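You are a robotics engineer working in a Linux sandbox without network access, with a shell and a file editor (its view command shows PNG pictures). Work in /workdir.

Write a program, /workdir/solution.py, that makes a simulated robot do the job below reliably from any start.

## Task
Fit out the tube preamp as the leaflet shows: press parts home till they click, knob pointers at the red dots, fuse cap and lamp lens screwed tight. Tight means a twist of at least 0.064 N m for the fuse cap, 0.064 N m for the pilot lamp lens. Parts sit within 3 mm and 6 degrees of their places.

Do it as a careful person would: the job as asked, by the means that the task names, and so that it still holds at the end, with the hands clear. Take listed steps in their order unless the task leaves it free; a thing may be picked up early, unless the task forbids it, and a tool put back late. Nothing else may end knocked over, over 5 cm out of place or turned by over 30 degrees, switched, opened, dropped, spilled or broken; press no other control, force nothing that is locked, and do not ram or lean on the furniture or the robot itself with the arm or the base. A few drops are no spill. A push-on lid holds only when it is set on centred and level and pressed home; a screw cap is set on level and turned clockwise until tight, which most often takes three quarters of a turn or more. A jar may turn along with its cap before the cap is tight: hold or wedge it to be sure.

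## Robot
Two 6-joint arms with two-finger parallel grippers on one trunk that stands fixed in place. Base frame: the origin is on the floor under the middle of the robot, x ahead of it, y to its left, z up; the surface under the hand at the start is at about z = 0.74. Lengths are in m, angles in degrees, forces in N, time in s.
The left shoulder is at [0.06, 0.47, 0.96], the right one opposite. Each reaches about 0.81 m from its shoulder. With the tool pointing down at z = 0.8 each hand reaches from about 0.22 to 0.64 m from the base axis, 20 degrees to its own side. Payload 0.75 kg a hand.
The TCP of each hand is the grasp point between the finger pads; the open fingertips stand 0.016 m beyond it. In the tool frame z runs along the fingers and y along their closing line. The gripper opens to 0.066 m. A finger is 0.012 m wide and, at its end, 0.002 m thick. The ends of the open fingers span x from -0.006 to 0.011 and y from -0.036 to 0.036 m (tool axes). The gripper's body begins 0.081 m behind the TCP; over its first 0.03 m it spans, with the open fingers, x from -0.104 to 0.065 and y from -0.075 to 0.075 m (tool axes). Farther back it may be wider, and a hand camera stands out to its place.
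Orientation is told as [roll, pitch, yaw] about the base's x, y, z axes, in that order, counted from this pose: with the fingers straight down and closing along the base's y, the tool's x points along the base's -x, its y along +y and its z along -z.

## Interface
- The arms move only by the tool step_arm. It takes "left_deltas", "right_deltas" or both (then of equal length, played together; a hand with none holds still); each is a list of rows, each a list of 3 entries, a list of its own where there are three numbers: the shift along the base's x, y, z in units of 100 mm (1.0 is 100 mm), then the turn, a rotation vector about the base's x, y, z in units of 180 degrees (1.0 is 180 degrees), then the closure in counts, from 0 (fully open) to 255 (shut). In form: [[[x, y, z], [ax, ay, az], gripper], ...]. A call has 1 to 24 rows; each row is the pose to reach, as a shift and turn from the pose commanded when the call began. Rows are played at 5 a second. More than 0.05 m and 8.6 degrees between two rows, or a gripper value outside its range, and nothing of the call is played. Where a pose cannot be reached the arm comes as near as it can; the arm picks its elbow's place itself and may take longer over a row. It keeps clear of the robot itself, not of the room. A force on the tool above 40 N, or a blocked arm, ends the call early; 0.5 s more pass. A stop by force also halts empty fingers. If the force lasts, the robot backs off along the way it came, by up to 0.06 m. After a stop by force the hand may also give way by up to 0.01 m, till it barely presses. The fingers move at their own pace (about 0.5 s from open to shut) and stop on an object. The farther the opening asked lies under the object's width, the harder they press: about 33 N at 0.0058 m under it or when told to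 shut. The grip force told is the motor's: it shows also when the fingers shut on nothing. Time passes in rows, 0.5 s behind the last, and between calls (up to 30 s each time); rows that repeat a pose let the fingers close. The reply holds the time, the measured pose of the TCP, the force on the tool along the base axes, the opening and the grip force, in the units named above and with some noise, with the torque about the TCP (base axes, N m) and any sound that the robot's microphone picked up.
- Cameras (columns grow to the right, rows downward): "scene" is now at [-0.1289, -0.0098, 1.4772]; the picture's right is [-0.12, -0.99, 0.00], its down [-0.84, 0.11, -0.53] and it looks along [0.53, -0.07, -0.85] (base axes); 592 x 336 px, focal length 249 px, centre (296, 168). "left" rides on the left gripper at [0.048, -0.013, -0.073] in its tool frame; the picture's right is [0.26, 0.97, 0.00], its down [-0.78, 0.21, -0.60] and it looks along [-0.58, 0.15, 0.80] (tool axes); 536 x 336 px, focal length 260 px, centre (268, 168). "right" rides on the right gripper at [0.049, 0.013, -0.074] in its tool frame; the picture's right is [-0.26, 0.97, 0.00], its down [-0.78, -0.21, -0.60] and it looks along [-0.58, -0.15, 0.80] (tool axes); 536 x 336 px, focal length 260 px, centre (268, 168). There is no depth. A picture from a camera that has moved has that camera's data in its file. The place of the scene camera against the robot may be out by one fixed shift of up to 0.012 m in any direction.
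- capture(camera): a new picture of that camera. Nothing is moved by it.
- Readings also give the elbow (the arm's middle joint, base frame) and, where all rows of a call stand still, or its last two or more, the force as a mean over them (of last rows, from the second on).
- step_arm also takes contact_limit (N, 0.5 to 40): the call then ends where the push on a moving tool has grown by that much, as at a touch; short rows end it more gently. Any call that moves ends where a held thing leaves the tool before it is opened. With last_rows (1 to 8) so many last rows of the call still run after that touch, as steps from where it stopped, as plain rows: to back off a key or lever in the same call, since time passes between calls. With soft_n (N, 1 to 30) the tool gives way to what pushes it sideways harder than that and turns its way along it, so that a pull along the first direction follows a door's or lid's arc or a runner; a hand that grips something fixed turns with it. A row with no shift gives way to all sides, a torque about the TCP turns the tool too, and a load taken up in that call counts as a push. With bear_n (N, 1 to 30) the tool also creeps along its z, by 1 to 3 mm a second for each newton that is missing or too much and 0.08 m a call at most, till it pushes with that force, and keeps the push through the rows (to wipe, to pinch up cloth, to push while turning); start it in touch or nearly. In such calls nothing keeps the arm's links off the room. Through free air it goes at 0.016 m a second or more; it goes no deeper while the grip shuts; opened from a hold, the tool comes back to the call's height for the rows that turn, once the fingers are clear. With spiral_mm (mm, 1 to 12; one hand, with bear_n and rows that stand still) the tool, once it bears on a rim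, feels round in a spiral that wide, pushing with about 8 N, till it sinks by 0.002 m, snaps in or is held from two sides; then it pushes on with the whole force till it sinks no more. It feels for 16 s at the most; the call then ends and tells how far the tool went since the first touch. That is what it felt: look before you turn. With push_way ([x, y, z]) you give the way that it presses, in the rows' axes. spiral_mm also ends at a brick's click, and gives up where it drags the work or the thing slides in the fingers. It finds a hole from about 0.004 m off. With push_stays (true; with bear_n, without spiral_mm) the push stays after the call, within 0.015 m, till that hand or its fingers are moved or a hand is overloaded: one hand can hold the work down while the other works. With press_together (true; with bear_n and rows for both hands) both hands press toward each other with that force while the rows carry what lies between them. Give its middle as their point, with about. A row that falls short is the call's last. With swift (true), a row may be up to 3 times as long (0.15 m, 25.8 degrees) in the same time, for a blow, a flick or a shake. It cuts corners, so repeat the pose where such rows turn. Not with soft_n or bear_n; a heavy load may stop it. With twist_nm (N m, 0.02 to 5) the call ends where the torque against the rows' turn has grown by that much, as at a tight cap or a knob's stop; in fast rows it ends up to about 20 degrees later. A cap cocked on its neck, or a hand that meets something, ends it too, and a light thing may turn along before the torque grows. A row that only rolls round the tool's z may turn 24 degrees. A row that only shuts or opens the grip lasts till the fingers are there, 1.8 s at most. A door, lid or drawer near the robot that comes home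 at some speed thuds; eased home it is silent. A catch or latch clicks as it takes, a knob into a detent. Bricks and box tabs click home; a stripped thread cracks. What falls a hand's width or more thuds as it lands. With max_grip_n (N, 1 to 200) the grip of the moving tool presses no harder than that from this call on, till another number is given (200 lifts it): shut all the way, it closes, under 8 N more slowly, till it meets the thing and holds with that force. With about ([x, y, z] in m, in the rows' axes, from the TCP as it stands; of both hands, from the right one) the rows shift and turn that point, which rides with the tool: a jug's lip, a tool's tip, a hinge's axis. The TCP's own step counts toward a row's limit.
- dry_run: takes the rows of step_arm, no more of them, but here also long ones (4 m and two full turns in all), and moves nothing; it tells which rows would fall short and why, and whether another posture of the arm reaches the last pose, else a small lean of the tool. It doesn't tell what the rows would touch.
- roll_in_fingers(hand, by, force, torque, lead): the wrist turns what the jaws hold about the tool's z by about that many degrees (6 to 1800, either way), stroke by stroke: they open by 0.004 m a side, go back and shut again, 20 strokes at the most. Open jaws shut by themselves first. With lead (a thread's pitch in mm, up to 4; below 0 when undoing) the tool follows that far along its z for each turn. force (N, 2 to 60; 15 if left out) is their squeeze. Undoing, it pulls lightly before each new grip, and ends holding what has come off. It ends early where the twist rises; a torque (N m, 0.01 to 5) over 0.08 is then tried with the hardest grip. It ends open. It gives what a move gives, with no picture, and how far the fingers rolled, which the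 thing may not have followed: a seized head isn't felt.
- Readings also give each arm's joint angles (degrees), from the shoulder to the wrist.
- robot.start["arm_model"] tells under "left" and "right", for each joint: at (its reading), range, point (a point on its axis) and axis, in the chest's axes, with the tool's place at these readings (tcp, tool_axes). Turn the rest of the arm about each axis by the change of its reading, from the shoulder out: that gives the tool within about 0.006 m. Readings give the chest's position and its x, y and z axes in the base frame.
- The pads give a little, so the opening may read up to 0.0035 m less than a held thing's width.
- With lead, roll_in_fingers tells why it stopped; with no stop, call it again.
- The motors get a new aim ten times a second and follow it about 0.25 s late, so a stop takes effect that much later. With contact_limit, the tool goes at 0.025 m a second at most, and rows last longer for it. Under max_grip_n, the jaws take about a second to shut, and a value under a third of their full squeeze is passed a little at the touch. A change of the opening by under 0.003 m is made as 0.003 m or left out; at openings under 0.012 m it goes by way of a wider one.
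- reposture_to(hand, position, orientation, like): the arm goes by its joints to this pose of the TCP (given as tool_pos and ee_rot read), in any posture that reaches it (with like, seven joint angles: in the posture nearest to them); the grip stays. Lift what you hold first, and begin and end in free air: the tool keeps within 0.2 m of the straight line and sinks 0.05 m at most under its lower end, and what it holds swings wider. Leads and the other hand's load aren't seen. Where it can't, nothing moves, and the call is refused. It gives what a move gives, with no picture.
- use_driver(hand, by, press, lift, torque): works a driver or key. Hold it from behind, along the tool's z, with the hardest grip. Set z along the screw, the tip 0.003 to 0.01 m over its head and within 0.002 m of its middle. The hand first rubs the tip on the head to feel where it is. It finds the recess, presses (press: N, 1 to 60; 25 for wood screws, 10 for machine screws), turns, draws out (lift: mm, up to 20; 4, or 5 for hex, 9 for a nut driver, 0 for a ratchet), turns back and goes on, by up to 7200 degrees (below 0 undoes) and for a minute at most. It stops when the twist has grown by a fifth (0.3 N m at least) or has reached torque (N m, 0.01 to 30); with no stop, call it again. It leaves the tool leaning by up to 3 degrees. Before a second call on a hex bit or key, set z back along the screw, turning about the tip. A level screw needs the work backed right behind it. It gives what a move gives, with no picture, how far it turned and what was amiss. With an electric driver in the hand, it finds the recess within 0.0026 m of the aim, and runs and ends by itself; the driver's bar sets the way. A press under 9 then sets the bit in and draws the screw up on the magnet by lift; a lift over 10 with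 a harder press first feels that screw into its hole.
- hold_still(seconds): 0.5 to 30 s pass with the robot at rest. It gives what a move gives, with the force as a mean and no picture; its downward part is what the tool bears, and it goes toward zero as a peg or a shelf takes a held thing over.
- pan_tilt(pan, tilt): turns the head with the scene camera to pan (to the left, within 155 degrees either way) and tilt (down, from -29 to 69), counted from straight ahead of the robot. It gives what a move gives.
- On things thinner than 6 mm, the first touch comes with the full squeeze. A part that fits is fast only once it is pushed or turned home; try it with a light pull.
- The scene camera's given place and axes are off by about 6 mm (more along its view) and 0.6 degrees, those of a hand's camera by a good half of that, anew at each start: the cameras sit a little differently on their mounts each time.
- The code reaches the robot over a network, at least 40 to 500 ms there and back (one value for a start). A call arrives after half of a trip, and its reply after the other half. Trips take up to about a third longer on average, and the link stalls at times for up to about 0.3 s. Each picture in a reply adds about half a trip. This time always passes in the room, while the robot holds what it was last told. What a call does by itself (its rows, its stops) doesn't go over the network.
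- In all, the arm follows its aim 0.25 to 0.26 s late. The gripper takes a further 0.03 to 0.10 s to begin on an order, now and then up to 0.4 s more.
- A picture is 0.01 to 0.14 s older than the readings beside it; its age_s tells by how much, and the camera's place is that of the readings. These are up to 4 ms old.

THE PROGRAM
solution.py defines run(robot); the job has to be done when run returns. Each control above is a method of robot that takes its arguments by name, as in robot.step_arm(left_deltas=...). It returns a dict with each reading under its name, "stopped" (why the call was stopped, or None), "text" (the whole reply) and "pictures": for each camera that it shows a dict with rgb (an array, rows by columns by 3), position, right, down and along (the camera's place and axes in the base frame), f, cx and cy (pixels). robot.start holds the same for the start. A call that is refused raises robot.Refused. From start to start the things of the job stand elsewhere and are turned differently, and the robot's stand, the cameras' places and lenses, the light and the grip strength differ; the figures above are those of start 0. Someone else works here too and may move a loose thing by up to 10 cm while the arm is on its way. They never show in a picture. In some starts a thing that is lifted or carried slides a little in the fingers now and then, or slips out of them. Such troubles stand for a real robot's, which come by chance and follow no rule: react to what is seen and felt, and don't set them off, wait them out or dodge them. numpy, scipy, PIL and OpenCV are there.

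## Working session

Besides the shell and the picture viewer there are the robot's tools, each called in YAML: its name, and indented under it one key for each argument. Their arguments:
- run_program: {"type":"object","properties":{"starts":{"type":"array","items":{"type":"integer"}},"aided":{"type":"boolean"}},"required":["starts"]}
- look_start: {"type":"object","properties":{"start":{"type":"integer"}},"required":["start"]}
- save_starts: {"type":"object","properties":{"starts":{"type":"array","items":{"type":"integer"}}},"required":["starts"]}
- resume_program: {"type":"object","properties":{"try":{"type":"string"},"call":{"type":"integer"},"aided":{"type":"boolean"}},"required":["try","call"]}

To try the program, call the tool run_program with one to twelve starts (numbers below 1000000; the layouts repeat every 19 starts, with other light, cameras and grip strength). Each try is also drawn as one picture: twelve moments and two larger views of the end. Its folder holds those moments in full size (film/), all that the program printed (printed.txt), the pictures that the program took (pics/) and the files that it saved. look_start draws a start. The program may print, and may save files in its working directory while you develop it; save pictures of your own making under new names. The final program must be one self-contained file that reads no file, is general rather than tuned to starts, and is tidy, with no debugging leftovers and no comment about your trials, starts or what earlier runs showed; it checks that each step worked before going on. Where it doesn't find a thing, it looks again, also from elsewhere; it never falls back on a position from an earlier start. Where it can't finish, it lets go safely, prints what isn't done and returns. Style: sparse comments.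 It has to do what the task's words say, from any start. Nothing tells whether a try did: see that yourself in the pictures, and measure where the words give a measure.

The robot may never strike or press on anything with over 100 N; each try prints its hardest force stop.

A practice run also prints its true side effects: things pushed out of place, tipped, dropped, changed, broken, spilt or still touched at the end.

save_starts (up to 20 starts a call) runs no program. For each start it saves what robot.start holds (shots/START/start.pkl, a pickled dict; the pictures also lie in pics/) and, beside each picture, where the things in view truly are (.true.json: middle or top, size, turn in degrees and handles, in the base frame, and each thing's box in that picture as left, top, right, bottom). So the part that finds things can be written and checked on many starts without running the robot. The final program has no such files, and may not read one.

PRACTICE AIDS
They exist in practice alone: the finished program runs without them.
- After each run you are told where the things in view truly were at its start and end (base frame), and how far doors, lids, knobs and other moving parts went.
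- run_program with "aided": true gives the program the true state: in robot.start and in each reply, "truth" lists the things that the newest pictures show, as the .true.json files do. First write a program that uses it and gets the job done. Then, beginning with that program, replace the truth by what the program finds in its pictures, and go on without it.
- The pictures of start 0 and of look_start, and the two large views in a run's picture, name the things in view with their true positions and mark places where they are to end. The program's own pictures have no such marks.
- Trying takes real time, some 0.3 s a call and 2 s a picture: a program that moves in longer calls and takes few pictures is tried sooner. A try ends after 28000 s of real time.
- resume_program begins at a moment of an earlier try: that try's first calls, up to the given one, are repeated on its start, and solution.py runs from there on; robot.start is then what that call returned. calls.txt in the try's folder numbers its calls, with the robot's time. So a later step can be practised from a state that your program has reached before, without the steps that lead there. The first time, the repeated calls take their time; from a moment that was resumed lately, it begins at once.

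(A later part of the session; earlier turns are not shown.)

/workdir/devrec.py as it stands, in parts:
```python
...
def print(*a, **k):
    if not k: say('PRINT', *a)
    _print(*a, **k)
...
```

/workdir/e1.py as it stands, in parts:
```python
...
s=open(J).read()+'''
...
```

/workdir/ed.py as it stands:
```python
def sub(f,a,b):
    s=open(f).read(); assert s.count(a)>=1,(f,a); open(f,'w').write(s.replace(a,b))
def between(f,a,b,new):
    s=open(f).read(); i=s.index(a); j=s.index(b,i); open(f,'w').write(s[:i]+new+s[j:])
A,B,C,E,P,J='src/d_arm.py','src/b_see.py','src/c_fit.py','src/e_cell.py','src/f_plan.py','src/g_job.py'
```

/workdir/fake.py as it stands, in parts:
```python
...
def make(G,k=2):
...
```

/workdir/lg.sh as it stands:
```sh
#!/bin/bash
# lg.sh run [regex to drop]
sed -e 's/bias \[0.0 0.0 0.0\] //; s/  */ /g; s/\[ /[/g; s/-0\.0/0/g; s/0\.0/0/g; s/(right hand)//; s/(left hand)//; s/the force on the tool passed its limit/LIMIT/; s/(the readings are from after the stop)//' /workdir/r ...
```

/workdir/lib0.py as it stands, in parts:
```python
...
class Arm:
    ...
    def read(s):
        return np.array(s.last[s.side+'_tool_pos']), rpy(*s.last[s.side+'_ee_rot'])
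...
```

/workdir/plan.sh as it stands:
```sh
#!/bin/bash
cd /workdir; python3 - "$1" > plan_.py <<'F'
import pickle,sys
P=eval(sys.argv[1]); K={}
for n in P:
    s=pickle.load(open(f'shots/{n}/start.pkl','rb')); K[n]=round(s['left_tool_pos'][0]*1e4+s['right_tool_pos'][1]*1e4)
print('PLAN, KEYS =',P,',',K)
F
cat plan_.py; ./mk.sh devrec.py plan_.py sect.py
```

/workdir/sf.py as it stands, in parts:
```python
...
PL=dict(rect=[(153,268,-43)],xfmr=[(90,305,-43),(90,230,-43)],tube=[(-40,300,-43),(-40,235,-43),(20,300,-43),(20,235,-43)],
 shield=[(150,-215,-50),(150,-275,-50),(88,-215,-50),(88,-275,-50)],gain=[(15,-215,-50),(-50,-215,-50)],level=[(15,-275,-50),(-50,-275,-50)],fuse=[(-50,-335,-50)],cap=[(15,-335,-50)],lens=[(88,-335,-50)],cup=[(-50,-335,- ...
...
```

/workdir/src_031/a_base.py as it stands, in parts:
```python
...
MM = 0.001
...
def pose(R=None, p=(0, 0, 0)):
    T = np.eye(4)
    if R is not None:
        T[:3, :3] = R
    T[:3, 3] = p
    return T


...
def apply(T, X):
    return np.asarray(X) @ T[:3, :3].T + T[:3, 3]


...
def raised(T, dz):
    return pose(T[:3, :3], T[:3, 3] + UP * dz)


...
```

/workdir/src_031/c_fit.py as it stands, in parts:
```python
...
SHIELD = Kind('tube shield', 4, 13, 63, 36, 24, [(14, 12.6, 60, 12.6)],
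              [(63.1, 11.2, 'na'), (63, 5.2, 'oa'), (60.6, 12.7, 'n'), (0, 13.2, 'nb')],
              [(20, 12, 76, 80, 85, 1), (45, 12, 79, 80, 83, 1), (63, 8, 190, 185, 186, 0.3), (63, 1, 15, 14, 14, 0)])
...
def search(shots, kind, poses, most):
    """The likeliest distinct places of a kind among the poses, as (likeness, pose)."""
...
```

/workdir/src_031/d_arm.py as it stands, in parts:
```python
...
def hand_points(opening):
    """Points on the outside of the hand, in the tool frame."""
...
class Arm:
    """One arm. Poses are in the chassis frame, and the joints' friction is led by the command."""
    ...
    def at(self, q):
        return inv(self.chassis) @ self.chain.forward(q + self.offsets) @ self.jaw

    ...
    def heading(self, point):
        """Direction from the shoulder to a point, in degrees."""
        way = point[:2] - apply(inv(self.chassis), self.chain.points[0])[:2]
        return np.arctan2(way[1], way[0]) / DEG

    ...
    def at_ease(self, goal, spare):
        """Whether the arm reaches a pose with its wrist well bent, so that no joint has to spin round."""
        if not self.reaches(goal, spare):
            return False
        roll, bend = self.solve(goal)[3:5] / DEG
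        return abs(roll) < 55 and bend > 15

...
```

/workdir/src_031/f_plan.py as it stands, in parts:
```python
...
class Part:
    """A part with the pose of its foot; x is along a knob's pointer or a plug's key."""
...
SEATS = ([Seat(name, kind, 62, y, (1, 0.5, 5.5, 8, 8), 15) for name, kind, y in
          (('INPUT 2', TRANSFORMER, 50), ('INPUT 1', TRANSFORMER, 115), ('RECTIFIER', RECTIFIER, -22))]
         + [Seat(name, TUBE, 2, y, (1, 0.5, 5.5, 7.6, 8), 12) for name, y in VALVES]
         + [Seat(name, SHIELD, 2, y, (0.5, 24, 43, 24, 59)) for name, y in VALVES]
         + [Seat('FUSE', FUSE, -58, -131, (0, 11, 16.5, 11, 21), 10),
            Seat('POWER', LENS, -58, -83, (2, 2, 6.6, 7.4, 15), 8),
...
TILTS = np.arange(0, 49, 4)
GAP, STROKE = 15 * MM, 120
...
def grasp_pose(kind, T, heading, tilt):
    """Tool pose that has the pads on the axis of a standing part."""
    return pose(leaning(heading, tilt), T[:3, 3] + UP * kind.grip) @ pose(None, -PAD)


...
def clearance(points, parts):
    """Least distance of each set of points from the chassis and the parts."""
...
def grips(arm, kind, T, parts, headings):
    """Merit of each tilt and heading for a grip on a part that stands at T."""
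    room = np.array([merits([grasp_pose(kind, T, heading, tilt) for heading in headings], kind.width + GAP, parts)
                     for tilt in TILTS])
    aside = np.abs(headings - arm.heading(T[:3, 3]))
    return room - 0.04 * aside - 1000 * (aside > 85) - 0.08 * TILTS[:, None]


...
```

```bash
cd /workdir && cp src_031/final.txt solution.py; cat devrec.py; echo ------; cat sect.py; ls runs | sed 's/_start.*//' | uniq -c | tr '\n' ' '
```

```text
# ---- dev recorder
import pickle, traceback, time
T0 = time.time(); META = open('meta.pkl', 'wb')
np.set_printoptions(precision=1, suppress=True, linewidth=220, floatmode='fixed')
REC = dict(shots=[], tag='', step='', truth=None, t=0, log=[], job=None)
LOG = open('log.txt', 'w')
def say(*a): print('%4.0f %-12s' % (REC['t'], REC['step'] + ':' + REC['tag']), *a, file=LOG, flush=True)
_print = print
def print(*a, **k):
    if not k: say('PRINT', *a)
    _print(*a, **k)
def tag(t): REC['tag'] = t
def step(seat): REC['step'] = seat.kind.name.split()[-1][:5] + ' ' + seat.name.replace(' ', '')[:6]; REC['tag'] = ''; say('wall %.0f' % (time.time() - T0))
def describe(move): return REC['job'].arm.side + ' ' + ' '.join('%s h%.0f t%.0f' % ((T[:3, 3] / MM).round().astype(int), yaw_of(T[:3, :3] @ TOOL_DOWN), tilt_of(T)) for T in move)
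_look, _note, _send, _init = Arm.look, Arm.note, Arm.send, Job.__init__
def look(self):
    s = _look(self); j = REC['job']
    pickle.dump((None, s.focal, s.centre, s.camera, np.packbits(s.free > 0), dict(true=true_frame(self), tag=REC['tag'], step=REC['step'], side=self.side, model=s.camera.copy(), tool=self.tool, width=self.width, t=REC['t'], chassis=self.chassis, truth=REC['truth'],
        held=j.held.copy() if j.load else None, parts=[(p.kind.name, p.pose.copy(), p.seated, p is j.load) for p in j.parts])), META); META.flush(); return s
STD = ('time_s', 'left_', 'right_', 'chest', 'head pan', 'left joints', 'right joints', 'stops so', 'picture', 'camera')
def note(self, reply):
    _note(self, reply); self.raw = np.radians(reply[self.side + '_joint angles'])[Chain.JOINTS]; REC['t'] = reply['time_s']
    if reply.get('truth') is not None and reply.get('pictures'): REC['truth'] = reply['truth']
    h = ' / '.join(l for l in reply['text'].split('\n') if l.strip() and not l.startswith(STD))
    if h and (self.stopped or reply.get('heard') or not reply.get('pictures')): say('   >>', h.replace('; the commanded pose is now the measured one', ';=').replace('it sank and bears again, or is held from two sides', 'sank')[:300])
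def send(self, aims, then=None, **o):
    q0 = self.q; r = _send(self, aims, then, **o)
    REC['log'].append(dict(side=self.side, tag=REC['step'] + ':' + REC['tag'], t=REC['t'], q0=q0, aims=np.array(aims if len(aims) else [self.aim]), raw=self.raw, q=self.q, drag=self.drag.copy(), trim=self.trim.copy(), F=self.force, M=self.torque, tool=self.tool, w=self.width)); return r
def init(self, robot): REC['job'] = self; _init(self, robot)
Arm.look, Arm.note, Arm.send, Job.__init__ = look, note, send, init
def dump():
    pickle.dump(REC['log'], open('log.pkl', 'wb')); pickle.dump(REC.get('extra'), open('extra.pkl', 'wb'))
def true_frame(arm):
    for t in (REC['truth'] or []) + ([] if 'frame' in REC else list(arm.robot.start.get('truth') or [])):
        if 'chassis' in t['name']: REC['frame'] = pose(rot(UP * (t['yaw'] + 90) * DEG), (t['centre'][0], t['centre'][1], .802))
    return REC.get('frame', arm.chassis)
def truth_of(job, kind, T):
    W = true_frame(job.arm); p = apply(T, UP * kind.height / 2); o = []
    for t in REC['truth'] or []:
        c = apply(inv(W), t['centre'])
        if kind.name.split()[-1][:4] in t['name'] and ('shield' in t['name']) == (kind is SHIELD) and norm(c - p) < .025:
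            o.append('| err %s yaw %.0f tilt %s' % ((p - c) / MM, t['yaw'] + 90 - rotvec(W)[2] / DEG, t['tilt']))
    return ' '.join(o)
def final_truth(job):
    job.robot.capture(camera='scene'); _print('end at %.0f s' % REC['t'])

_travel = Job.travel
def travel(self, goal):
    if self.load and 'drop' in REC:
        frac = REC.pop('drop'); arm = self.arm; f = arm.follow
        def follow(path, *a, **k):
            f(path[:max(1, int(frac * len(path)))]); say('DROP at', self.foot / MM); arm.send([], self.load.kind.width + .012); arm.send([], 0); return False
        arm.follow = follow
        try: return _travel(self, goal)
        finally: del arm.follow
    return _travel(self, goal)
Job.travel = travel
def tell_truth(job):
    W = true_frame(job.arm)
    for t in REC['truth'] or []:
        if t.get('tilt', 0) > 8: say('TRUE', t['name'], apply(inv(W), t['centre']) / MM, 'tilt', t['tilt'], 'yaw', t['yaw'])
def oracle(job, kind, places, fallen):
    W = true_frame(job.arm); true = []
    for t in REC['truth'] or []:
        if kind.name.split()[-1][:4] in t['name'].replace('rectifier tube', 'rectifier').replace('fuse cap', 'cap') and ('shield' in t['name']) == (kind is SHIELD) and t['tilt'] > 8:
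            true.append(apply(inv(W), t['centre'])); say('TRUE', t['name'], true[-1] / MM, 'tilt', t['tilt'])
    say('places', ' '.join('%s%s' % ((apply(T, UP * kind.height / 2) / MM).round().astype(int), '*' * any(norm(apply(T, UP * kind.height / 2) - c) < .015 for c in true)) for T in places), np.array([100 * s for s, _ in fallen]).round())
    return places
_stock, _fit = Job.take_stock, Job.fit
def take_stock(self, *a):
    REC['stocks'] = REC.get('stocks', 0) + 1
    if REC['stocks'] > REC.get('most', 99): raise Trouble('dev: too many stock takings')
    return _stock(self, *a)
def fit(self, seat):
    REC['stocks'] = 0; REC['most'] = 4 if 'drop' in REC else 99
    return _fit(self, seat)
Job.take_stock, Job.fit = take_stock, fit
------
def run(robot):
    key = round(robot.start['left_tool_pos'][0] * 1e4 + robot.start['right_tool_pos'][1] * 1e4)
    n, which = min(PLAN.items(), key=lambda e: abs(KEYS[e[0]] - key))
    if abs(KEYS[n] - key) > 1: n, which = -1, list(range(18))
    say('start', n, which)
    try:
        job = Job(robot); job.look_around()
        if 'all' in which: which = list(range(18))
        for k in which:
            if isinstance(k, int):
                try: job.fit(SEATS[k])
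                except Trouble as why:
                    print('GAVE UP', why)
                    if job.load: job.free_hand()
            else:
                what, j, REC['drop'] = k
                if what == 'fit':
                    try: job.fit(SEATS[j])
                    except Trouble as why:
                        print('GAVE UP', why)
                        if job.load: job.free_hand()
                    continue
                step(SEATS[j])
                try:
                    for _ in range(3):
                        if 'drop' in REC: job.bring(SEATS[j])
                except Trouble as why:
                    say('why', why)
                    try:
                        job.free_hand()
                        if job.lost is not None: job.take_stock(job.nearest_arms(job.lost)[0], job.lost * [1, 1, 0])
                    except Trouble as why: say('why2', why)
                    job.lost = None; tell_truth(job)
                REC.pop('drop', None)
        job.park(); final_truth(job)
    except Exception: print(traceback.format_exc())
    finally: say('wall %.0f' % (time.time() - T0)); dump()
      1 002       1 003       1 004       3 005       1 006       1 007       2 008       2 009       2 010       2 011       5 012       2 013       2 014       6 015       2 016       1 017       1 018       8 019      12 020      12 021      12 022       8 024       6 025       1 026       1 027       8 028       8 029       8 030      12 031 
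```

```bash
cd /workdir && for r in 020 021; do ls runs | grep ^$r | tr '\n' ' '; echo; done; ls runs/021_start0 runs/020_start0 2>/dev/null | head -30; d=$(ls runs | grep ^021 | head -1); ./lg.sh $d "zzz" 200 | grep -E "shiel" | head -70
```

```text
020_start1 020_start21 020_start22 020_start24 020_start25 020_start26 020_start27 020_start28 020_start29 020_start30 020_start31 020_start4 
021_start22 021_start27 021_start32 021_start33 021_start34 021_start35 021_start36 021_start37 021_start38 021_start39 021_start40 021_start42 
 332 shiel V4: wall 674
 369 shiel V4:stock found 0.67 tube shield [87.0 -214.0 -50]
 369 shiel V4:stock found 0.65 level knob [15.0 -274.0 -50]
 369 shiel V4:stock found 0.65 tube shield [150 -214.0 -50]
 369 shiel V4:stock found 0.64 level knob [-51.0 -274.0 -50]
 369 shiel V4:stock found 0.64 tube shield [87.0 -275.0 -50]
 369 shiel V4:stock found 0.63 gain knob [15.0 -214.0 -50]
 369 shiel V4:stock found 0.63 fuse cap [14.0 -335.0 -50]
 369 shiel V4:stock found 0.62 lamp lens [88.0 -335.0 -50]
 369 shiel V4:stock found 0.56 fuse [-51.0 -335.0 -50]
 369 shiel V4:stock found 0.56 tube shield [150 -274.0 -50]
 369 shiel V4:stock found 0.47 gain knob [-51.0 -213.0 -50]
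 369 shiel V4:stock relay right [86 -276 -6] h30 t12 [-186 -51 -18] h57 t12
 385 shiel V4:pre locate 1.02 [1.0 0.2 0.5] yaw 0 | err [-0.5 0.4 1.0] yaw 0 tilt 0
 388 shiel V4:at locate 1.13 [-0.4 -0.2 0.5] yaw 0 | err [-0.8 0.3 1.5] yaw 0 tilt 0
 388 shiel V4:at grasp error [-0.5 -0.8 -2.1]
 390 shiel V4:shut width 25.1
 390 shiel V4:shut load 1.38 1.22 moved [-0.1 0 0.9] tilt 1 yaw 0 | err [-2.1 0.3 0.6] yaw 0 tilt 0
 401 shiel V4:high load 1.33 1.31 moved [0 0 0] tilt 0 yaw 27 bias [0.2 -0.1 0.2] | err [-0.9 -1.1 1.0] yaw 27 tilt 1
 404 shiel V4:down lowered [2.1 0.8 1.1] tilt 0.3 F [-6.8 -12.3 8.6]
 409 shiel V4: wall 802
 413 shiel V4: move left [-184 -46 -19] h-60 t24 [0 -20 67] h-44 t24
 417 shiel V4:pre locate 1.30 [-0.6 1.4 1.4] yaw 26 | err [-1.7 0.8 1.9] yaw 27 tilt 0
 420 shiel V4:at locate 1.06 [1.3 -0.3 -1.0] yaw 26 | err [-0.4 0.6 0.9] yaw 27 tilt 0
 420 shiel V4:at grasp error [2.6 -0.6 1.6]
 423 shiel V4:shut width 24.4
 423 shiel V4:shut load 1.46 1.33 moved [0.3 0.2 0.2] tilt 1 yaw 26 bias [-0.3 -0.2 0] | err [-0.2 0.2 -0.2] yaw 28 tilt 1
 430 shiel V4:high load 1.36 1.34 moved [0 0 0] tilt 2 yaw 42 | err [-0.2 0.4 0.2] yaw 44 tilt 2
 435 shiel V4:down lowered [-1.5 1.4 -2.6] tilt 0.6 F [-11.1 11.0 1.4]
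 435 shiel V4:down load 1.57 1.56 moved [0 0 0] tilt 1 yaw 42 | err [-0.6 1.2 -0.1] yaw 44 tilt 0
 435 shiel V4:down entered [-1.6 1.4 20.9] F [-11.1 11.0 1.4]
 438 shiel V4:after inspect 0.65 [-0.1 1.1 1.1] yaw 0 | err [-0.4 1.1 0.1] yaw 45 tilt 0
 440 shiel V4:press goal left [0 -21 81] h-44 t24
 446 shiel V4:press touch [1.6 0.1 1.2] [-15.6 13.2 1.0]
 447 shiel V4:press push 8 [1.6 -20 81.3] [-4.9 4.1 12.8]
 449 shiel V4:press >> heard: snap
 449 shiel V4:press push 14 [1.6 -20.3 80.1] [14.3 -11.7 24.2]
 449 shiel V4:press pressed [1.1 0.3 -0.5] [14.3 -11.7 24.2]
 453 shiel V4:after inspect 0.60 [0 0.5 -0.2] yaw 0 | err [-0.2 0.6 -0.2] yaw 45 tilt 0
 453 shiel V4:after DONE
 453 shiel V3: wall 885
 465 shiel V3: relay right [86 -216 -6] h60 t20 [-187 -52 -18] h57 t20
 469 shiel V3:pre locate 1.27 [1.0 -0.9 0.8] yaw 0 | err [-0.6 0.4 1.3] yaw 0 tilt 0
 472 shiel V3:at locate 1.17 [0.5 0.6 -1.4] yaw 0 | err [-0.1 0.9 -0.1] yaw 0 tilt 0
 472 shiel V3:at grasp error [-0.8 -0.9 1.8]
 474 shiel V3:shut width 24.4
 474 shiel V3:shut load 1.39 0.73 moved [-0.3 -0.9 0.4] tilt 1 yaw 0 | err [0.2 -0.2 0.2] yaw 3 tilt 1
 484 shiel V3:high load 1.46 1.46 moved [0 0 0] tilt 0 yaw -3 bias [-0.1 0.2 -0.4] | err [-0.2 -0.2 -0.5] yaw -1 tilt 1
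 487 shiel V3:down lowered [0 0.4 -0.3] tilt 0.4 F [-2.7 -5.1 8.1]
 492 shiel V3: wall 957
 496 shiel V3: move left [-186 -48 -18] h-60 t16 [0 29 68] h-41 t16
 500 shiel V3:pre locate 1.24 [-0.1 0.9 0.7] yaw -3 | err [-0.2 0.8 1.2] yaw 0 tilt 0
 502 shiel V3:at locate 1.05 [-0.3 -0.1 -0.8] yaw -3 | err [-0.5 0.7 0.5] yaw 0 tilt 0
 502 shiel V3:at grasp error [0.3 0.2 0.1]
 505 shiel V3:shut width 24.2
 505 shiel V3:shut load 1.51 1.34 moved [0.4 -0.6 0.9] tilt 1 yaw -3 bias [-1.6 0.2 0.6] | err [-1.4 0.5 -0.1] yaw -4 tilt 0
 512 shiel V3:high load 1.53 1.52 moved [0 0 0] tilt 2 yaw 16 | err [0.6 -0.2 -0.3] yaw 15 tilt 3
 517 shiel V3:down lowered [-0.3 0.5 -1.4] tilt 0.4 F [-15.6 13.1 0]
 517 shiel V3:down load 1.51 1.51 moved [0 0 0] tilt 0 yaw 16 bias [-0.1 -1.0 -0.3] | err [0.5 -0.5 -1.4] yaw 15 tilt 1
 517 shiel V3:down entered [-0.6 -0.3 21.6] F [-15.6 13.1 0]
 520 shiel V3:after inspect 0.62 [-0.2 -0.3 0.8] yaw 0 | err [-0.2 -0.2 -0.2] yaw 12 tilt 0
 522 shiel V3:press goal left [2 28 81] h-41 t16
 528 shiel V3:press touch [0.8 -1.6 1.0] [-16.1 13.8 1.4]
 529 shiel V3:press push 8 [2.7 26.4 81.4] [-9.2 6.9 12.2]
 531 shiel V3:press >> heard: snap
 531 shiel V3:press push 14 [2.6 27.0 80.1] [6.4 -4.6 23.4]
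 531 shiel V3:press pressed [0.4 -0.7 -0.6] [6.4 -4.6 23.4]
 535 shiel V3:after inspect 0.62 [-0.1 0.6 0.1] yaw 0 | err [-0.1 0.6 0.1] yaw 12 tilt 0
 535 shiel V3:after DONE
 535 shiel V2: wall 1027
```

```bash
cd /workdir && cat > spin.py <<'EOF'
import sys,glob,re,numpy as np
rows=[]
for run in sys.argv[1:]:
  for d in sorted(glob.glob(f'runs/{run}_start*')):
    try: L=open(d+'/log.txt').read().split('\n')
    except: continue
    cur={}
    for l in L:
        m=re.match(r'\s*\d+ shiel (V\d):(\w*)\s+(.*)',l)
        if not m: continue
        v,tag,rest=m.groups(); c=cur.setdefault(v,[])
        t=re.search(r'yaw (-?[\d.]+).*\| err \[(.*?)\] yaw (-?\d+) tilt (\d+)',rest)
        if t: c.append((tag,rest.split()[0],float(t[1]),int(t[3]),int(t[4]),np.array(t[2].split(),float)))
        e=re.search(r'entered \[(.*?)\]',rest)
        if e: c.append(('entered','',np.array(e[1].split(),float)))
    for v,c in cur.items():
        k=[i for i,e in enumerate(c) if e[0]=='entered']
        if not k: continue
        k=k[-1]; held=c[k-1]; after=[e for e in c[k+1:] if e[1]=='inspect']
        if not after: continue
        true=c[k][2]-held[5]
        print(d[5:],v,'believed %4.0f held %4d (err %3d) tilt %d foot %s | drop %+3d press %+3d'%(held[2],held[3],held[3]-held[2],held[4],true.round(1),after[0][3]-held[3],after[-1][3]-after[0][3]))
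        rows.append((held[3]-held[2],after[0][3]-held[3],after[-1][3]-after[0][3],np.hypot(*true[:2])))
r=np.array(rows); print(len(r),'rms',np.sqrt((r**2).mean(0)).round(1),'max',abs(r).max(0))
EOF
python3 spin.py 019 020 021 | tail -90
```

```text
020_start21 V4 believed   34 held   35 (err   1) tilt 0 foot [-0.1  0.  18. ] | drop  +0 press  +0
020_start21 V3 believed   18 held   18 (err   0) tilt 2 foot [-0.2  0.2 25. ] | drop  +6 press  +0
020_start21 V2 believed   61 held   60 (err  -1) tilt 0 foot [ 1.3 -0.2 22. ] | drop  +0 press  +0
020_start21 V1 believed   36 held   36 (err   0) tilt 0 foot [-0.3 -0.8 20. ] | drop  -3 press  +0
020_start22 V4 believed   42 held   45 (err   3) tilt 0 foot [ 0.4 -1.1 22. ] | drop  +0 press  +0
020_start22 V3 believed   16 held   16 (err   0) tilt 2 foot [-0.3 -0.6 23. ] | drop  +2 press  +0
020_start22 V2 believed   59 held   60 (err   1) tilt 0 foot [-1.4  1.3 24. ] | drop  +3 press  +0
020_start22 V1 believed   34 held   35 (err   1) tilt 1 foot [ 1.5  0.  23. ] | drop  -1 press  +0
020_start24 V4 believed   35 held   35 (err   0) tilt 2 foot [ 0.   0.7 23. ] | drop -13 press  +0
020_start24 V3 believed   18 held   17 (err  -1) tilt 3 foot [-0.1  0.1 23. ] | drop  +1 press  +0
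020_start24 V2 believed   62 held   62 (err   0) tilt 0 foot [-1.2  0.  21. ] | drop  +7 press  +0
020_start24 V1 believed   36 held   36 (err   0) tilt 0 foot [-0.1  1.  21. ] | drop  -4 press  +0
020_start25 V4 believed   37 held   36 (err  -1) tilt 0 foot [ 0.  0. 23.] | drop  +1 press  +0
020_start25 V3 believed   19 held   21 (err   2) tilt 1 foot [ 0.1 -1.2 25. ] | drop  -1 press  +0
020_start25 V2 believed   64 held   51 (err -13) tilt 0 foot [ 1.2  0.9 24. ] | drop  -5 press  +0
020_start25 V1 believed   27 held   26 (err  -1) tilt 0 foot [ 0.  1. 23.] | drop  +1 press  +0
020_start26 V4 believed   38 held   38 (err   0) tilt 1 foot [ 0.2 -0.2 24. ] | drop  -1 press  +0
020_start26 V3 believed   21 held   19 (err  -2) tilt 5 foot [-0.1 -0.5 29.1] | drop  +3 press  +0
020_start26 V2 believed   65 held   64 (err  -1) tilt 1 foot [ 1.2 -1.3 27.1] | drop  +0 press  +0
020_start26 V1 believed   29 held   27 (err  -2) tilt 1 foot [-0.2  0.2 34. ] | drop  +8 press  +0
020_start27 V4 believed   27 held   27 (err   0) tilt 0 foot [-0.7 -0.9 23. ] | drop  +0 press  +0
020_start27 V3 believed    7 held    9 (err   2) tilt 1 foot [ 1.2 -0.1 25. ] | drop  +2 press  +0
020_start28 V4 believed   42 held   42 (err   0) tilt 1 foot [-1.5  0.2 19. ] | drop  +0 press  +0
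020_start28 V3 believed   25 held   28 (err   3) tilt 0 foot [ 0.2 -0.9 22. ] | drop  +1 press  +0
020_start28 V2 believed   70 held   70 (err   0) tilt 0 foot [ 0.2  1.1 21. ] | drop  +8 press  +0
020_start28 V1 believed   34 held   33 (err  -1) tilt 0 foot [-0.7  0.1 19. ] | drop  +0 press  +0
020_start29 V4 believed   41 held   11 (err -30) tilt 1 foot [ 1.  -0.1 24. ] | drop  +0 press  +0
020_start29 V3 believed   24 held   23 (err  -1) tilt 3 foot [-0.6 -1.2 28.1] | drop  +3 press  +0
020_start29 V2 believed   68 held   58 (err -10) tilt 1 foot [ 0.5 -1.  21. ] | drop  +0 press  +0
020_start29 V1 believed   33 held   33 (err   0) tilt 0 foot [-0.7  1.1 21. ] | drop  -8 press  +0
020_start30 V4 believed   36 held   21 (err -15) tilt 0 foot [ 1.1 -0.1 23. ] | drop  +0 press  +0
020_start30 V3 believed   19 held   26 (err   7) tilt 0 foot [-0.1  0.1 20. ] | drop  +0 press  +0
020_start30 V2 believed   63 held   61 (err  -2) tilt 0 foot [ 0.9 -0.5 20. ] | drop  +0 press  +0
020_start30 V1 believed   37 held   37 (err   0) tilt 1 foot [ 1.2 -1.3 24. ] | drop  +2 press  +1
020_start31 V4 believed   41 held   42 (err   1) tilt 1 foot [-0.4 -0.9 21. ] | drop  +0 press  +1
020_start31 V3 believed   25 held   26 (err   1) tilt 1 foot [ 0.  -0.9 23. ] | drop  +0 press  +0
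020_start31 V2 believed   69 held   69 (err   0) tilt 0 foot [-0.5  0.1 22. ] | drop  -1 press  +0
020_start31 V1 believed   34 held   33 (err  -1) tilt 0 foot [ 1.6 -1.  23. ] | drop  +0 press  +0
020_start4 V4 believed   32 held   32 (err   0) tilt 2 foot [-1.2 -0.2 19.1] | drop  +4 press  +0
020_start4 V3 believed   16 held   15 (err  -1) tilt 0 foot [-0.5 -0.1 27. ] | drop  +1 press  +0
020_start4 V2 believed   59 held   58 (err  -1) tilt 1 foot [-1.   0.2 19. ] | drop  +0 press  +0
020_start4 V1 believed   44 held   44 (err   0) tilt 1 foot [ 1.5  0.3 20. ] | drop  -2 press  +0
021_start22 V4 believed   42 held   44 (err   2) tilt 0 foot [-1.   0.2 21. ] | drop  +1 press  +0
021_start22 V3 believed   16 held   15 (err  -1) tilt 1 foot [-1.1  0.2 23. ] | drop  -3 press  +0
021_start22 V2 believed   60 held   60 (err   0) tilt 0 foot [-1.2 -0.1 25. ] | drop  +0 press  +0
021_start27 V4 believed   27 held   27 (err   0) tilt 1 foot [-1.4 -0.5 20. ] | drop  +0 press  +0
021_start27 V3 believed   17 held   18 (err   1) tilt 0 foot [ 1.  -0.9 24. ] | drop  +3 press  +0
021_start27 V2 believed   51 held   51 (err   0) tilt 0 foot [ 1.9 -0.8 23. ] | drop  +1 press  +0
021_start27 V1 believed   35 held   33 (err  -2) tilt 0 foot [ 1.  0. 22.] | drop  +0 press  +0
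021_start32 V4 believed   25 held   26 (err   1) tilt 0 foot [ 0. -1. 23.] | drop  -2 press  +0
021_start32 V3 believed   20 held   19 (err  -1) tilt 0 foot [ 0.9 -0.9 23.1] | drop  +0 press  +0
021_start32 V2 believed   62 held   62 (err   0) tilt 0 foot [ 1.2 -0.3 24. ] | drop  -2 press  +0
021_start32 V1 believed   37 held   37 (err   0) tilt 0 foot [ 0. -1. 24.] | drop  +0 press  +0
021_start33 V4 believed   36 held   37 (err   1) tilt 0 foot [-0.4  0.4 21. ] | drop  +0 press  +0
021_start33 V3 believed   20 held   17 (err  -3) tilt 2 foot [-0.6  0.9 25. ] | drop  +2 press  +1
021_start33 V2 believed   64 held   64 (err   0) tilt 0 foot [ 0.  -0.1 22. ] | drop  +0 press  +0
021_start33 V1 believed   38 held   39 (err   1) tilt 1 foot [ 0.7  0.2 22. ] | drop  -4 press  +0
021_start34 V4 believed   39 held   40 (err   1) tilt 0 foot [-0.8  1.2 22. ] | drop  +1 press  +0
021_start34 V3 believed   23 held   22 (err  -1) tilt 0 foot [ 0.4  0.2 24. ] | drop  +0 press  +0
021_start34 V2 believed   66 held   66 (err   0) tilt 0 foot [-0.4  1.  20. ] | drop  +0 press  +0
021_start34 V1 believed   41 held   42 (err   1) tilt 1 foot [-0.2  0.8 22. ] | drop  +0 press  +0
021_start35 V4 believed   56 held   55 (err  -1) tilt 1 foot [-0.5  0.7 19. ] | drop  +0 press  +0
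021_start35 V3 believed   19 held   18 (err  -1) tilt 1 foot [-1.1  1.  28. ] | drop  -5 press  +0
021_start35 V2 believed   63 held   64 (err   1) tilt 0 foot [ 0.8  1.1 21. ] | drop  +1 press  +0
021_start35 V1 believed   37 held   37 (err   0) tilt 0 foot [ 1.1 -0.8 24. ] | drop  +0 press  +0
021_start36 V4 believed   42 held   43 (err   1) tilt 0 foot [-1.   1.3 20. ] | drop  +0 press  +0
021_start36 V3 believed   15 held   15 (err   0) tilt 1 foot [ 0.2 -1.1 26. ] | drop  -5 press  +0
021_start36 V2 believed   59 held   58 (err  -1) tilt 0 foot [-0.4  0.1 23. ] | drop  +0 press  +0
021_start36 V1 believed   43 held   43 (err   0) tilt 0 foot [-0.6  1.  22. ] | drop  -1 press  +0
021_start37 V4 believed   35 held   35 (err   0) tilt 0 foot [ 0.4  0.1 22. ] | drop  +1 press  +0
021_start37 V3 believed   29 held   24 (err  -5) tilt 1 foot [ 0.4 -1.7 25. ] | drop  +4 press  +0
021_start37 V2 believed   61 held   62 (err   1) tilt 0 foot [-0.8 -0.2 23. ] | drop  +1 press  +0
021_start37 V1 believed   37 held   36 (err  -1) tilt 0 foot [ 1.1  0.2 23. ] | drop  +0 press  +0
021_start38 V4 believed   40 held   48 (err   8) tilt 1 foot [ 0.9  1.4 22. ] | drop  +1 press  +0
021_start38 V3 believed   22 held   25 (err   3) tilt 0 foot [-0.5  0.  21. ] | drop  +0 press  +0
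021_start38 V2 believed   67 held   53 (err -14) tilt 0 foot [-1.2  0.2 22. ] | drop  +0 press  +0
021_start38 V1 believed   31 held   21 (err -10) tilt 0 foot [-1.2 -0.1 21. ] | drop  +0 press  +0
021_start39 V4 believed   36 held   37 (err   1) tilt 0 foot [-1.1  0.2 20. ] | drop  +0 press  +0
021_start39 V3 believed   20 held   20 (err   0) tilt 1 foot [ 1.1  1.  25. ] | drop  +0 press  +0
021_start39 V2 believed   64 held   63 (err  -1) tilt 1 foot [-0.9  1.  24. ] | drop  +2 press  +0
021_start39 V1 believed   38 held   38 (err   0) tilt 1 foot [ 1.   0.8 25. ] | drop  +0 press  +0
021_start40 V4 believed   34 held   35 (err   1) tilt 1 foot [-0.2  1.  19. ] | drop  +1 press  +0
021_start40 V3 believed   18 held   17 (err  -1) tilt 2 foot [-0.2  0.5 22.1] | drop  +3 press  +0
021_start40 V2 believed   61 held   61 (err   0) tilt 0 foot [ 0.1 -0.7 23. ] | drop  -6 press  +0
021_start40 V1 believed   36 held   36 (err   0) tilt 0 foot [ 0.   0.1 23. ] | drop  +0 press  +0
021_start42 V4 believed   32 held   31 (err  -1) tilt 0 foot [ 0.1 -0.3 23. ] | drop  +0 press  +0
021_start42 V3 believed   16 held   21 (err   5) tilt 1 foot [-0.4  1.  21. ] | drop  +4 press  +0
021_start42 V2 believed   59 held   58 (err  -1) tilt 0 foot [ 0.9  0.1 21. ] | drop  +0 press  +0
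021_start42 V1 believed   43 held   45 (err   2) tilt 0 foot [ 1.8  0.  25. ] | drop  +0 press  +0
93 rms [4.8 2.9 0.2 1.1] max [30.         13.          1.          2.06155281]
```

```bash
cd /workdir && cat tf.py | head -60; echo -----; cat fake.py | head -60; grep -n "SHIELD" src/*.py
```

```text
import fake,sys,numpy as np,os
from sf import PL
os.makedirs('/tmp/tf',exist_ok=True); src=open('solution.py').read(); os.chdir('/tmp/tf')
G={}; exec(compile(src,'solution.py','exec'),G); pose=G['pose']
NM=dict(zip('xfmr rect tube shield fuse cap lens gain level'.split(),G['KINDS']))
CH=eval(sys.argv[1]) if len(sys.argv)>1 else (.535,.05)
def survey(s):
    for a in s.arms:
        a.chassis=s.rough=pose(None,(*CH,.802)); a.reset(s.rest_pose(a))
    s.parts=[G['Part'](NM[n],pose(None,np.array(p)/1000),1) for n in NM for p in PL[n]]
J=G['Job']; J.survey=survey; G['dump']=lambda:0; J.note_stock=lambda *a:0
J.look=lambda s:None; J.locate=lambda s,p,span,e=():0; G['Imprint']=lambda *a:None; G['PLAN']={2:list(range(18))}; G['KEYS']={2:0}
def see(s,t=0): s.load.pose=s.tool@s.held; return s.load.pose
J.see_load=see
def insp(s,p,seat): p.pose=seat.pose; return np.eye(4)
J.inspect=insp
def bear(a,f): a.line(G['raised'](a.tool,-.011)); a.astray=True
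def push(a,f,p): a.heard+='snap'; return False
G['Arm'].bear=bear; G['Arm'].push=push
sh=J.shut
def shut(s,p,f):
    r.least=p.kind.width; return sh(s,p,f)
J.shut=shut
r=fake.make(G,2); n=[0]; r.least=.02
st=r.step_arm
def step_arm(**k):
    o=st(**k)
    for x in('left','right'): o[x+'_torque']=np.array([0,0,.2])
    return o
r.step_arm=step_arm
G['run'](r); print(r.t,r.n)
g=fake.gaps(G,r); print('gap',g.min())
-----
"""kinematic stand-in for the robot: checks row limits and runs the motion code offline"""
import pickle,numpy as np
def make(G,k=2):
    class Fake:
        class Refused(Exception): pass
        def __init__(s):
            s.start=pickle.load(open(f'/workdir/shots/{k}/start.pkl','rb')); s.K={x:G['Chain'](s.start,x) for x in('left','right')}
            s.q={x:s.K[x].zero.copy() for x in s.K}; s.w={x:.066 for x in s.K}; s.t=0; s.n=0; s.trace=[]; s.m={x:s.q[x].copy() for x in s.K}
        def settle(s,x): s.m[x]=np.clip(s.m[x],s.q[x]-G["SAG"]-G["PLAY"],s.q[x]-G["SAG"]+G["PLAY"])
        def reply(s):
            r=dict(time_s=s.t,text='',stopped=None); s.n+=1
            for x in s.K:
                s.settle(x); q=s.m[x]; T=s.K[x].forward(q)
                r.update({x+'_tool_pos':T[:3,3],x+'_ee_rot':G['Rotation'].from_matrix(T[:3,:3]@G['TOOL_DOWN']).as_euler('xyz',degrees=True),x+'_joint angles':np.degrees(np.insert(q,2,0)),x+'_width':s.w[x],x+'_contact_force':[0,0,0],x+'_torque':[0,0,0]})
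            return r
        def step_arm(s,left_deltas=None,right_deltas=None,**kw):
            for x,rows in(('left',left_deltas),('right',right_deltas)):
                if not rows: continue
                assert len(rows)<=24
                T0=P=s.K[x].forward(s.q[x])
                for d,a,g in rows:
                    T=G['pose'](G['rot'](np.array(a)*np.pi)@T0[:3,:3],T0[:3,3]+np.array(d)/10)
                    assert np.linalg.norm((T-P)[:3,3])<.05 and np.linalg.norm(G['rotvec'](T@G['inv'](P)))<np.radians(8.6) and 0<=g<=255
                    s.q[x]=s.K[x].inverse(T,s.q[x],False); s.settle(x); P=T; s.w[x]=max(s.least,.066*(1-g/255)); s.trace.append((dict(s.q),dict(s.w)))
                s.t+=.2*len(rows)+.7
            return s.reply()
        def reposture_to(s,hand,position,orientation,like):
            s.q[hand]=np.radians(like)[[0,1,3,4,5,6]]; s.t+=3; return s.reply()
        def roll_in_fingers(s,**k): return s.reply()
        def capture(s,camera): return s.start
    return Fake()
def hand(G,w):
    F=G['FINGER'].reshape(-1,3); P=[(F+[0,w/2,0])*[1,s,1] for s in(-1,1)]
    P.append([(x,y,z) for x in np.linspace(-.03,.065,5) for y in np.linspace(-.075,.075,7) for z in (-.081,-.111)])
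    P.append([(x,y,z) for x in np.linspace(-.104,-.03,4) for y in (-.03,0,.03) for z in (-.081,-.111)])
    return np.vstack(P)
def gaps(G,r):
    o=[]
    for q,w in r.trace:
        A,B=[G['apply'](r.K[x].forward(q[x]+np.radians([0,1.1,.5,0,.1,0])),hand(G,w[x])) for x in('left','right')]
        o.append(np.linalg.norm(A[:,None]-B[None],axis=2).min())
    return np.array(o)
src/c_fit.py:133:SHIELD = Kind('tube shield', 4, 13, 63, 36, 24, [(14, 12.6, 60, 12.6)],
src/c_fit.py:156:KINDS = [TRANSFORMER, RECTIFIER, TUBE, SHIELD, FUSE, CAP, LENS, GAIN, LEVEL]
src/f_plan.py:35:         + [Seat(name, SHIELD, 2, y, (0.5, 24, 43, 24, 59)) for name, y in VALVES]
src/f_plan.py:42:KEYED = KNOBS + PINNED + (SHIELD,)
```

```bash
cd /workdir && cat src/[a-y]_*.py | grep -v '#dev$' > /tmp/lib.py && cat > t70.py <<'EOF'
import fake,sys,numpy as np
from sf import PL
G={}; exec(open('/tmp/lib.py').read(),G); globals().update({k:v for k,v in G.items() if not k.startswith('__')})
r=fake.make(G,2)
for CH in ((.515,.029),(.539,.056)):
  ch=pose(None,(*CH,.802)); L=Arm(r,'left',ch); R=Arm(r,'right',ch)
  for grip,led in ((36,24),(36,10),(36,3),(44,3),(50,3)):
    SHIELD.grip=grip*MM; out=[]
    for k in range(7,11):
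        parts=[Part(s.kind,s.pose,1) for s in SEATS[:k]]
        seat=SEATS[k]; goal=seat.at(led*MM); best=None
        for arm in (L,R):
            hs=arm.heading(goal[:3,3])+np.arange(-80,81,10)
            m=grips(arm,SHIELD,goal,parts,hs)
            for idx in np.argsort(-m,axis=None):
                t,i=np.unravel_index(idx,m.shape)
                if m[t,i]<-100: break
                T=grasp_pose(SHIELD,goal,hs[i],TILTS[t])
                if TILTS[t]<=28 and arm.at_ease(T,15) and arm.at_ease(raised(T,.07),0):
                    room=clearance(apply(T,hand_points(SHIELD.width+GAP)),parts)/MM
                    out.append('%s%s h%.0f t%d room %.1f'%(seat.name,arm.side[0],hs[i],TILTS[t],room)); break
    print(CH,grip,led,' | '.join(out))
EOF
python3 t70.py
```

```text
(0.515, 0.029) 36 24 V4l h-45 t20 room 9.0 | V4r h46 t24 room 9.0 | V3l h-42 t12 room 9.0 | V2l h-38 t4 room 9.1 | V1l h-34 t0 room 9.1
(0.515, 0.029) 36 10 V4l h-55 t20 room 8.3 | V4r h26 t24 room 9.0 | V3l h-52 t12 room 9.0 | V2l h-48 t4 room 9.1 | V1l h-44 t4 room 9.1
(0.515, 0.029) 36 3 V4l h-65 t20 room 6.6 | V4r h26 t24 room 8.9 | V3l h-62 t16 room 9.0 | V2l h-48 t4 room 9.1 | V1l h-44 t4 room 9.1
(0.515, 0.029) 44 3 V4l h-55 t20 room 9.0 | V4r h26 t24 room 9.0 | V3l h-52 t12 room 9.0 | V2l h-48 t4 room 9.1 | V1l h-44 t4 room 9.1
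(0.515, 0.029) 50 3 V4l h-45 t20 room 8.7 | V4r h56 t24 room 9.0 | V3l h-42 t12 room 9.0 | V2l h-48 t4 room 9.1 | V1l h-44 t0 room 9.1
(0.539, 0.056) 36 24 V4l h-42 t20 room 9.0 | V3l h-39 t12 room 9.0 | V2l h-35 t4 room 9.1 | V1l h-41 t0 room 9.1
(0.539, 0.056) 36 10 V4l h-62 t20 room 8.8 | V3l h-49 t12 room 9.0 | V2l h-45 t4 room 9.1 | V1l h-51 t0 room 9.1
(0.539, 0.056) 36 3 V4l h-62 t20 room 7.9 | V3l h-59 t12 room 9.0 | V2l h-55 t4 room 9.1 | V1l h-51 t0 room 9.1
(0.539, 0.056) 44 3 V4l h-52 t20 room 9.0 | V3l h-49 t12 room 9.0 | V2l h-45 t4 room 9.1 | V1l h-51 t0 room 9.1
(0.539, 0.056) 50 3 V4l h-52 t20 room 9.0 | V3l h-49 t12 room 9.0 | V2l h-45 t4 room 9.1 | V1l h-41 t0 room 8.8
```

```bash
cd /workdir && python3 - <<'EOF'
from ed import *
sub(P,"(0.5, 24, 43, 24, 59)","(0.5, 5, 43, 5, 59)")
EOF
./plan.sh "{2:[0]}" && for ch in "(.515,.029)" "(.539,.056)"; do python3 tf.py "$ch" | tail -3; grep -E "shiel.*(move|relay|goal)" /tmp/tf/log.txt | cut -c1-120; done; ./plan.sh "{k:list(range(3,11)) for k in (0,2,4,6,8,12)}"
```

```text
PLAN, KEYS = {2: [0]} , {2: 4059}
1987 solution.py
end at 691 s
690.8999999999993 283
gap 0.09869576300721879
 182 shiel V4:    move right [  85 -277   -7] h30 t24 [ -1 -24  48] h30 t24
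 205 shiel V4:press goal right [  1 -24  81] h46 t24
 213 shiel V3:    relay right [  87 -216   -6] h60 t12 [-186  -51  -18] h60 t12
 239 shiel V3:    move left [-187  -50  -18] h-60 t12 [ 1 29 49] h-60 t12
 261 shiel V3:press goal left [ 3 27 81] h-42 t12
 273 shiel V2:    relay right [ 148 -276   -6] h40 t16 [-187  -51  -18] h40 t16
 299 shiel V2:    move left [-186  -51  -18] h-60 t4 [ 2 78 49] h-60 t4
 322 shiel V2:press goal left [ 5 76 80] h-38 t4
 334 shiel V1:    relay right [ 148 -218   -7] h50 t28 [-187  -53  -19] h50 t28
 361 shiel V1:    move left [-186  -51  -18] h-60 t0 [  2 128  49] h-60 t0
 384 shiel V1:press goal left [  2 128  80] h-34 t0
end at 721 s
720.9999999999991 294
gap 0.12042827940072151
 181 shiel V4:    relay right [  87 -276   -6] h50 t12 [-186  -51  -18] h50 t12
 207 shiel V4:    move left [-187  -49  -18] h-60 t20 [  1 -20  49] h-60 t20
 229 shiel V4:press goal left [  1 -21  81] h-42 t20
 241 shiel V3:    relay right [  87 -217   -6] h60 t20 [-186  -52  -18] h60 t20
 268 shiel V3:    move left [-187  -50  -18] h-60 t12 [ 1 29 49] h-60 t12
 290 shiel V3:press goal left [ 3 27 81] h-39 t12
 301 shiel V2:    relay right [ 147 -277   -7] h40 t28 [-188  -52  -19] h40 t28
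 329 shiel V2:    move left [-186  -51  -18] h-50 t4 [ 2 78 49] h-50 t4
 352 shiel V2:press goal left [ 5 76 80] h-35 t4
 363 shiel V1:    relay right [ 146 -218   -8] h40 t36 [-189  -53  -20] h40 t36
 391 shiel V1:    move left [-186  -51  -18] h-50 t0 [  2 128  49] h-50 t0
 414 shiel V1:press goal left [  2 128  80] h-31 t0
PLAN, KEYS = {0: [3, 4, 5, 6, 7, 8, 9, 10], 2: [3, 4, 5, 6, 7, 8, 9, 10], 4: [3, 4, 5, 6, 7, 8, 9, 10], 6: [3, 4, 5, 6, 7, 8, 9, 10], 8: [3, 4, 5, 6, 7, 8, 9, 10], 12: [3, 4, 5, 6, 7, 8, 9, 10]} , {0: 1995, 2: 4059, 4: -3498, 6: 4251, 8: 2513, 12: 3119}
1987 solution.py
```

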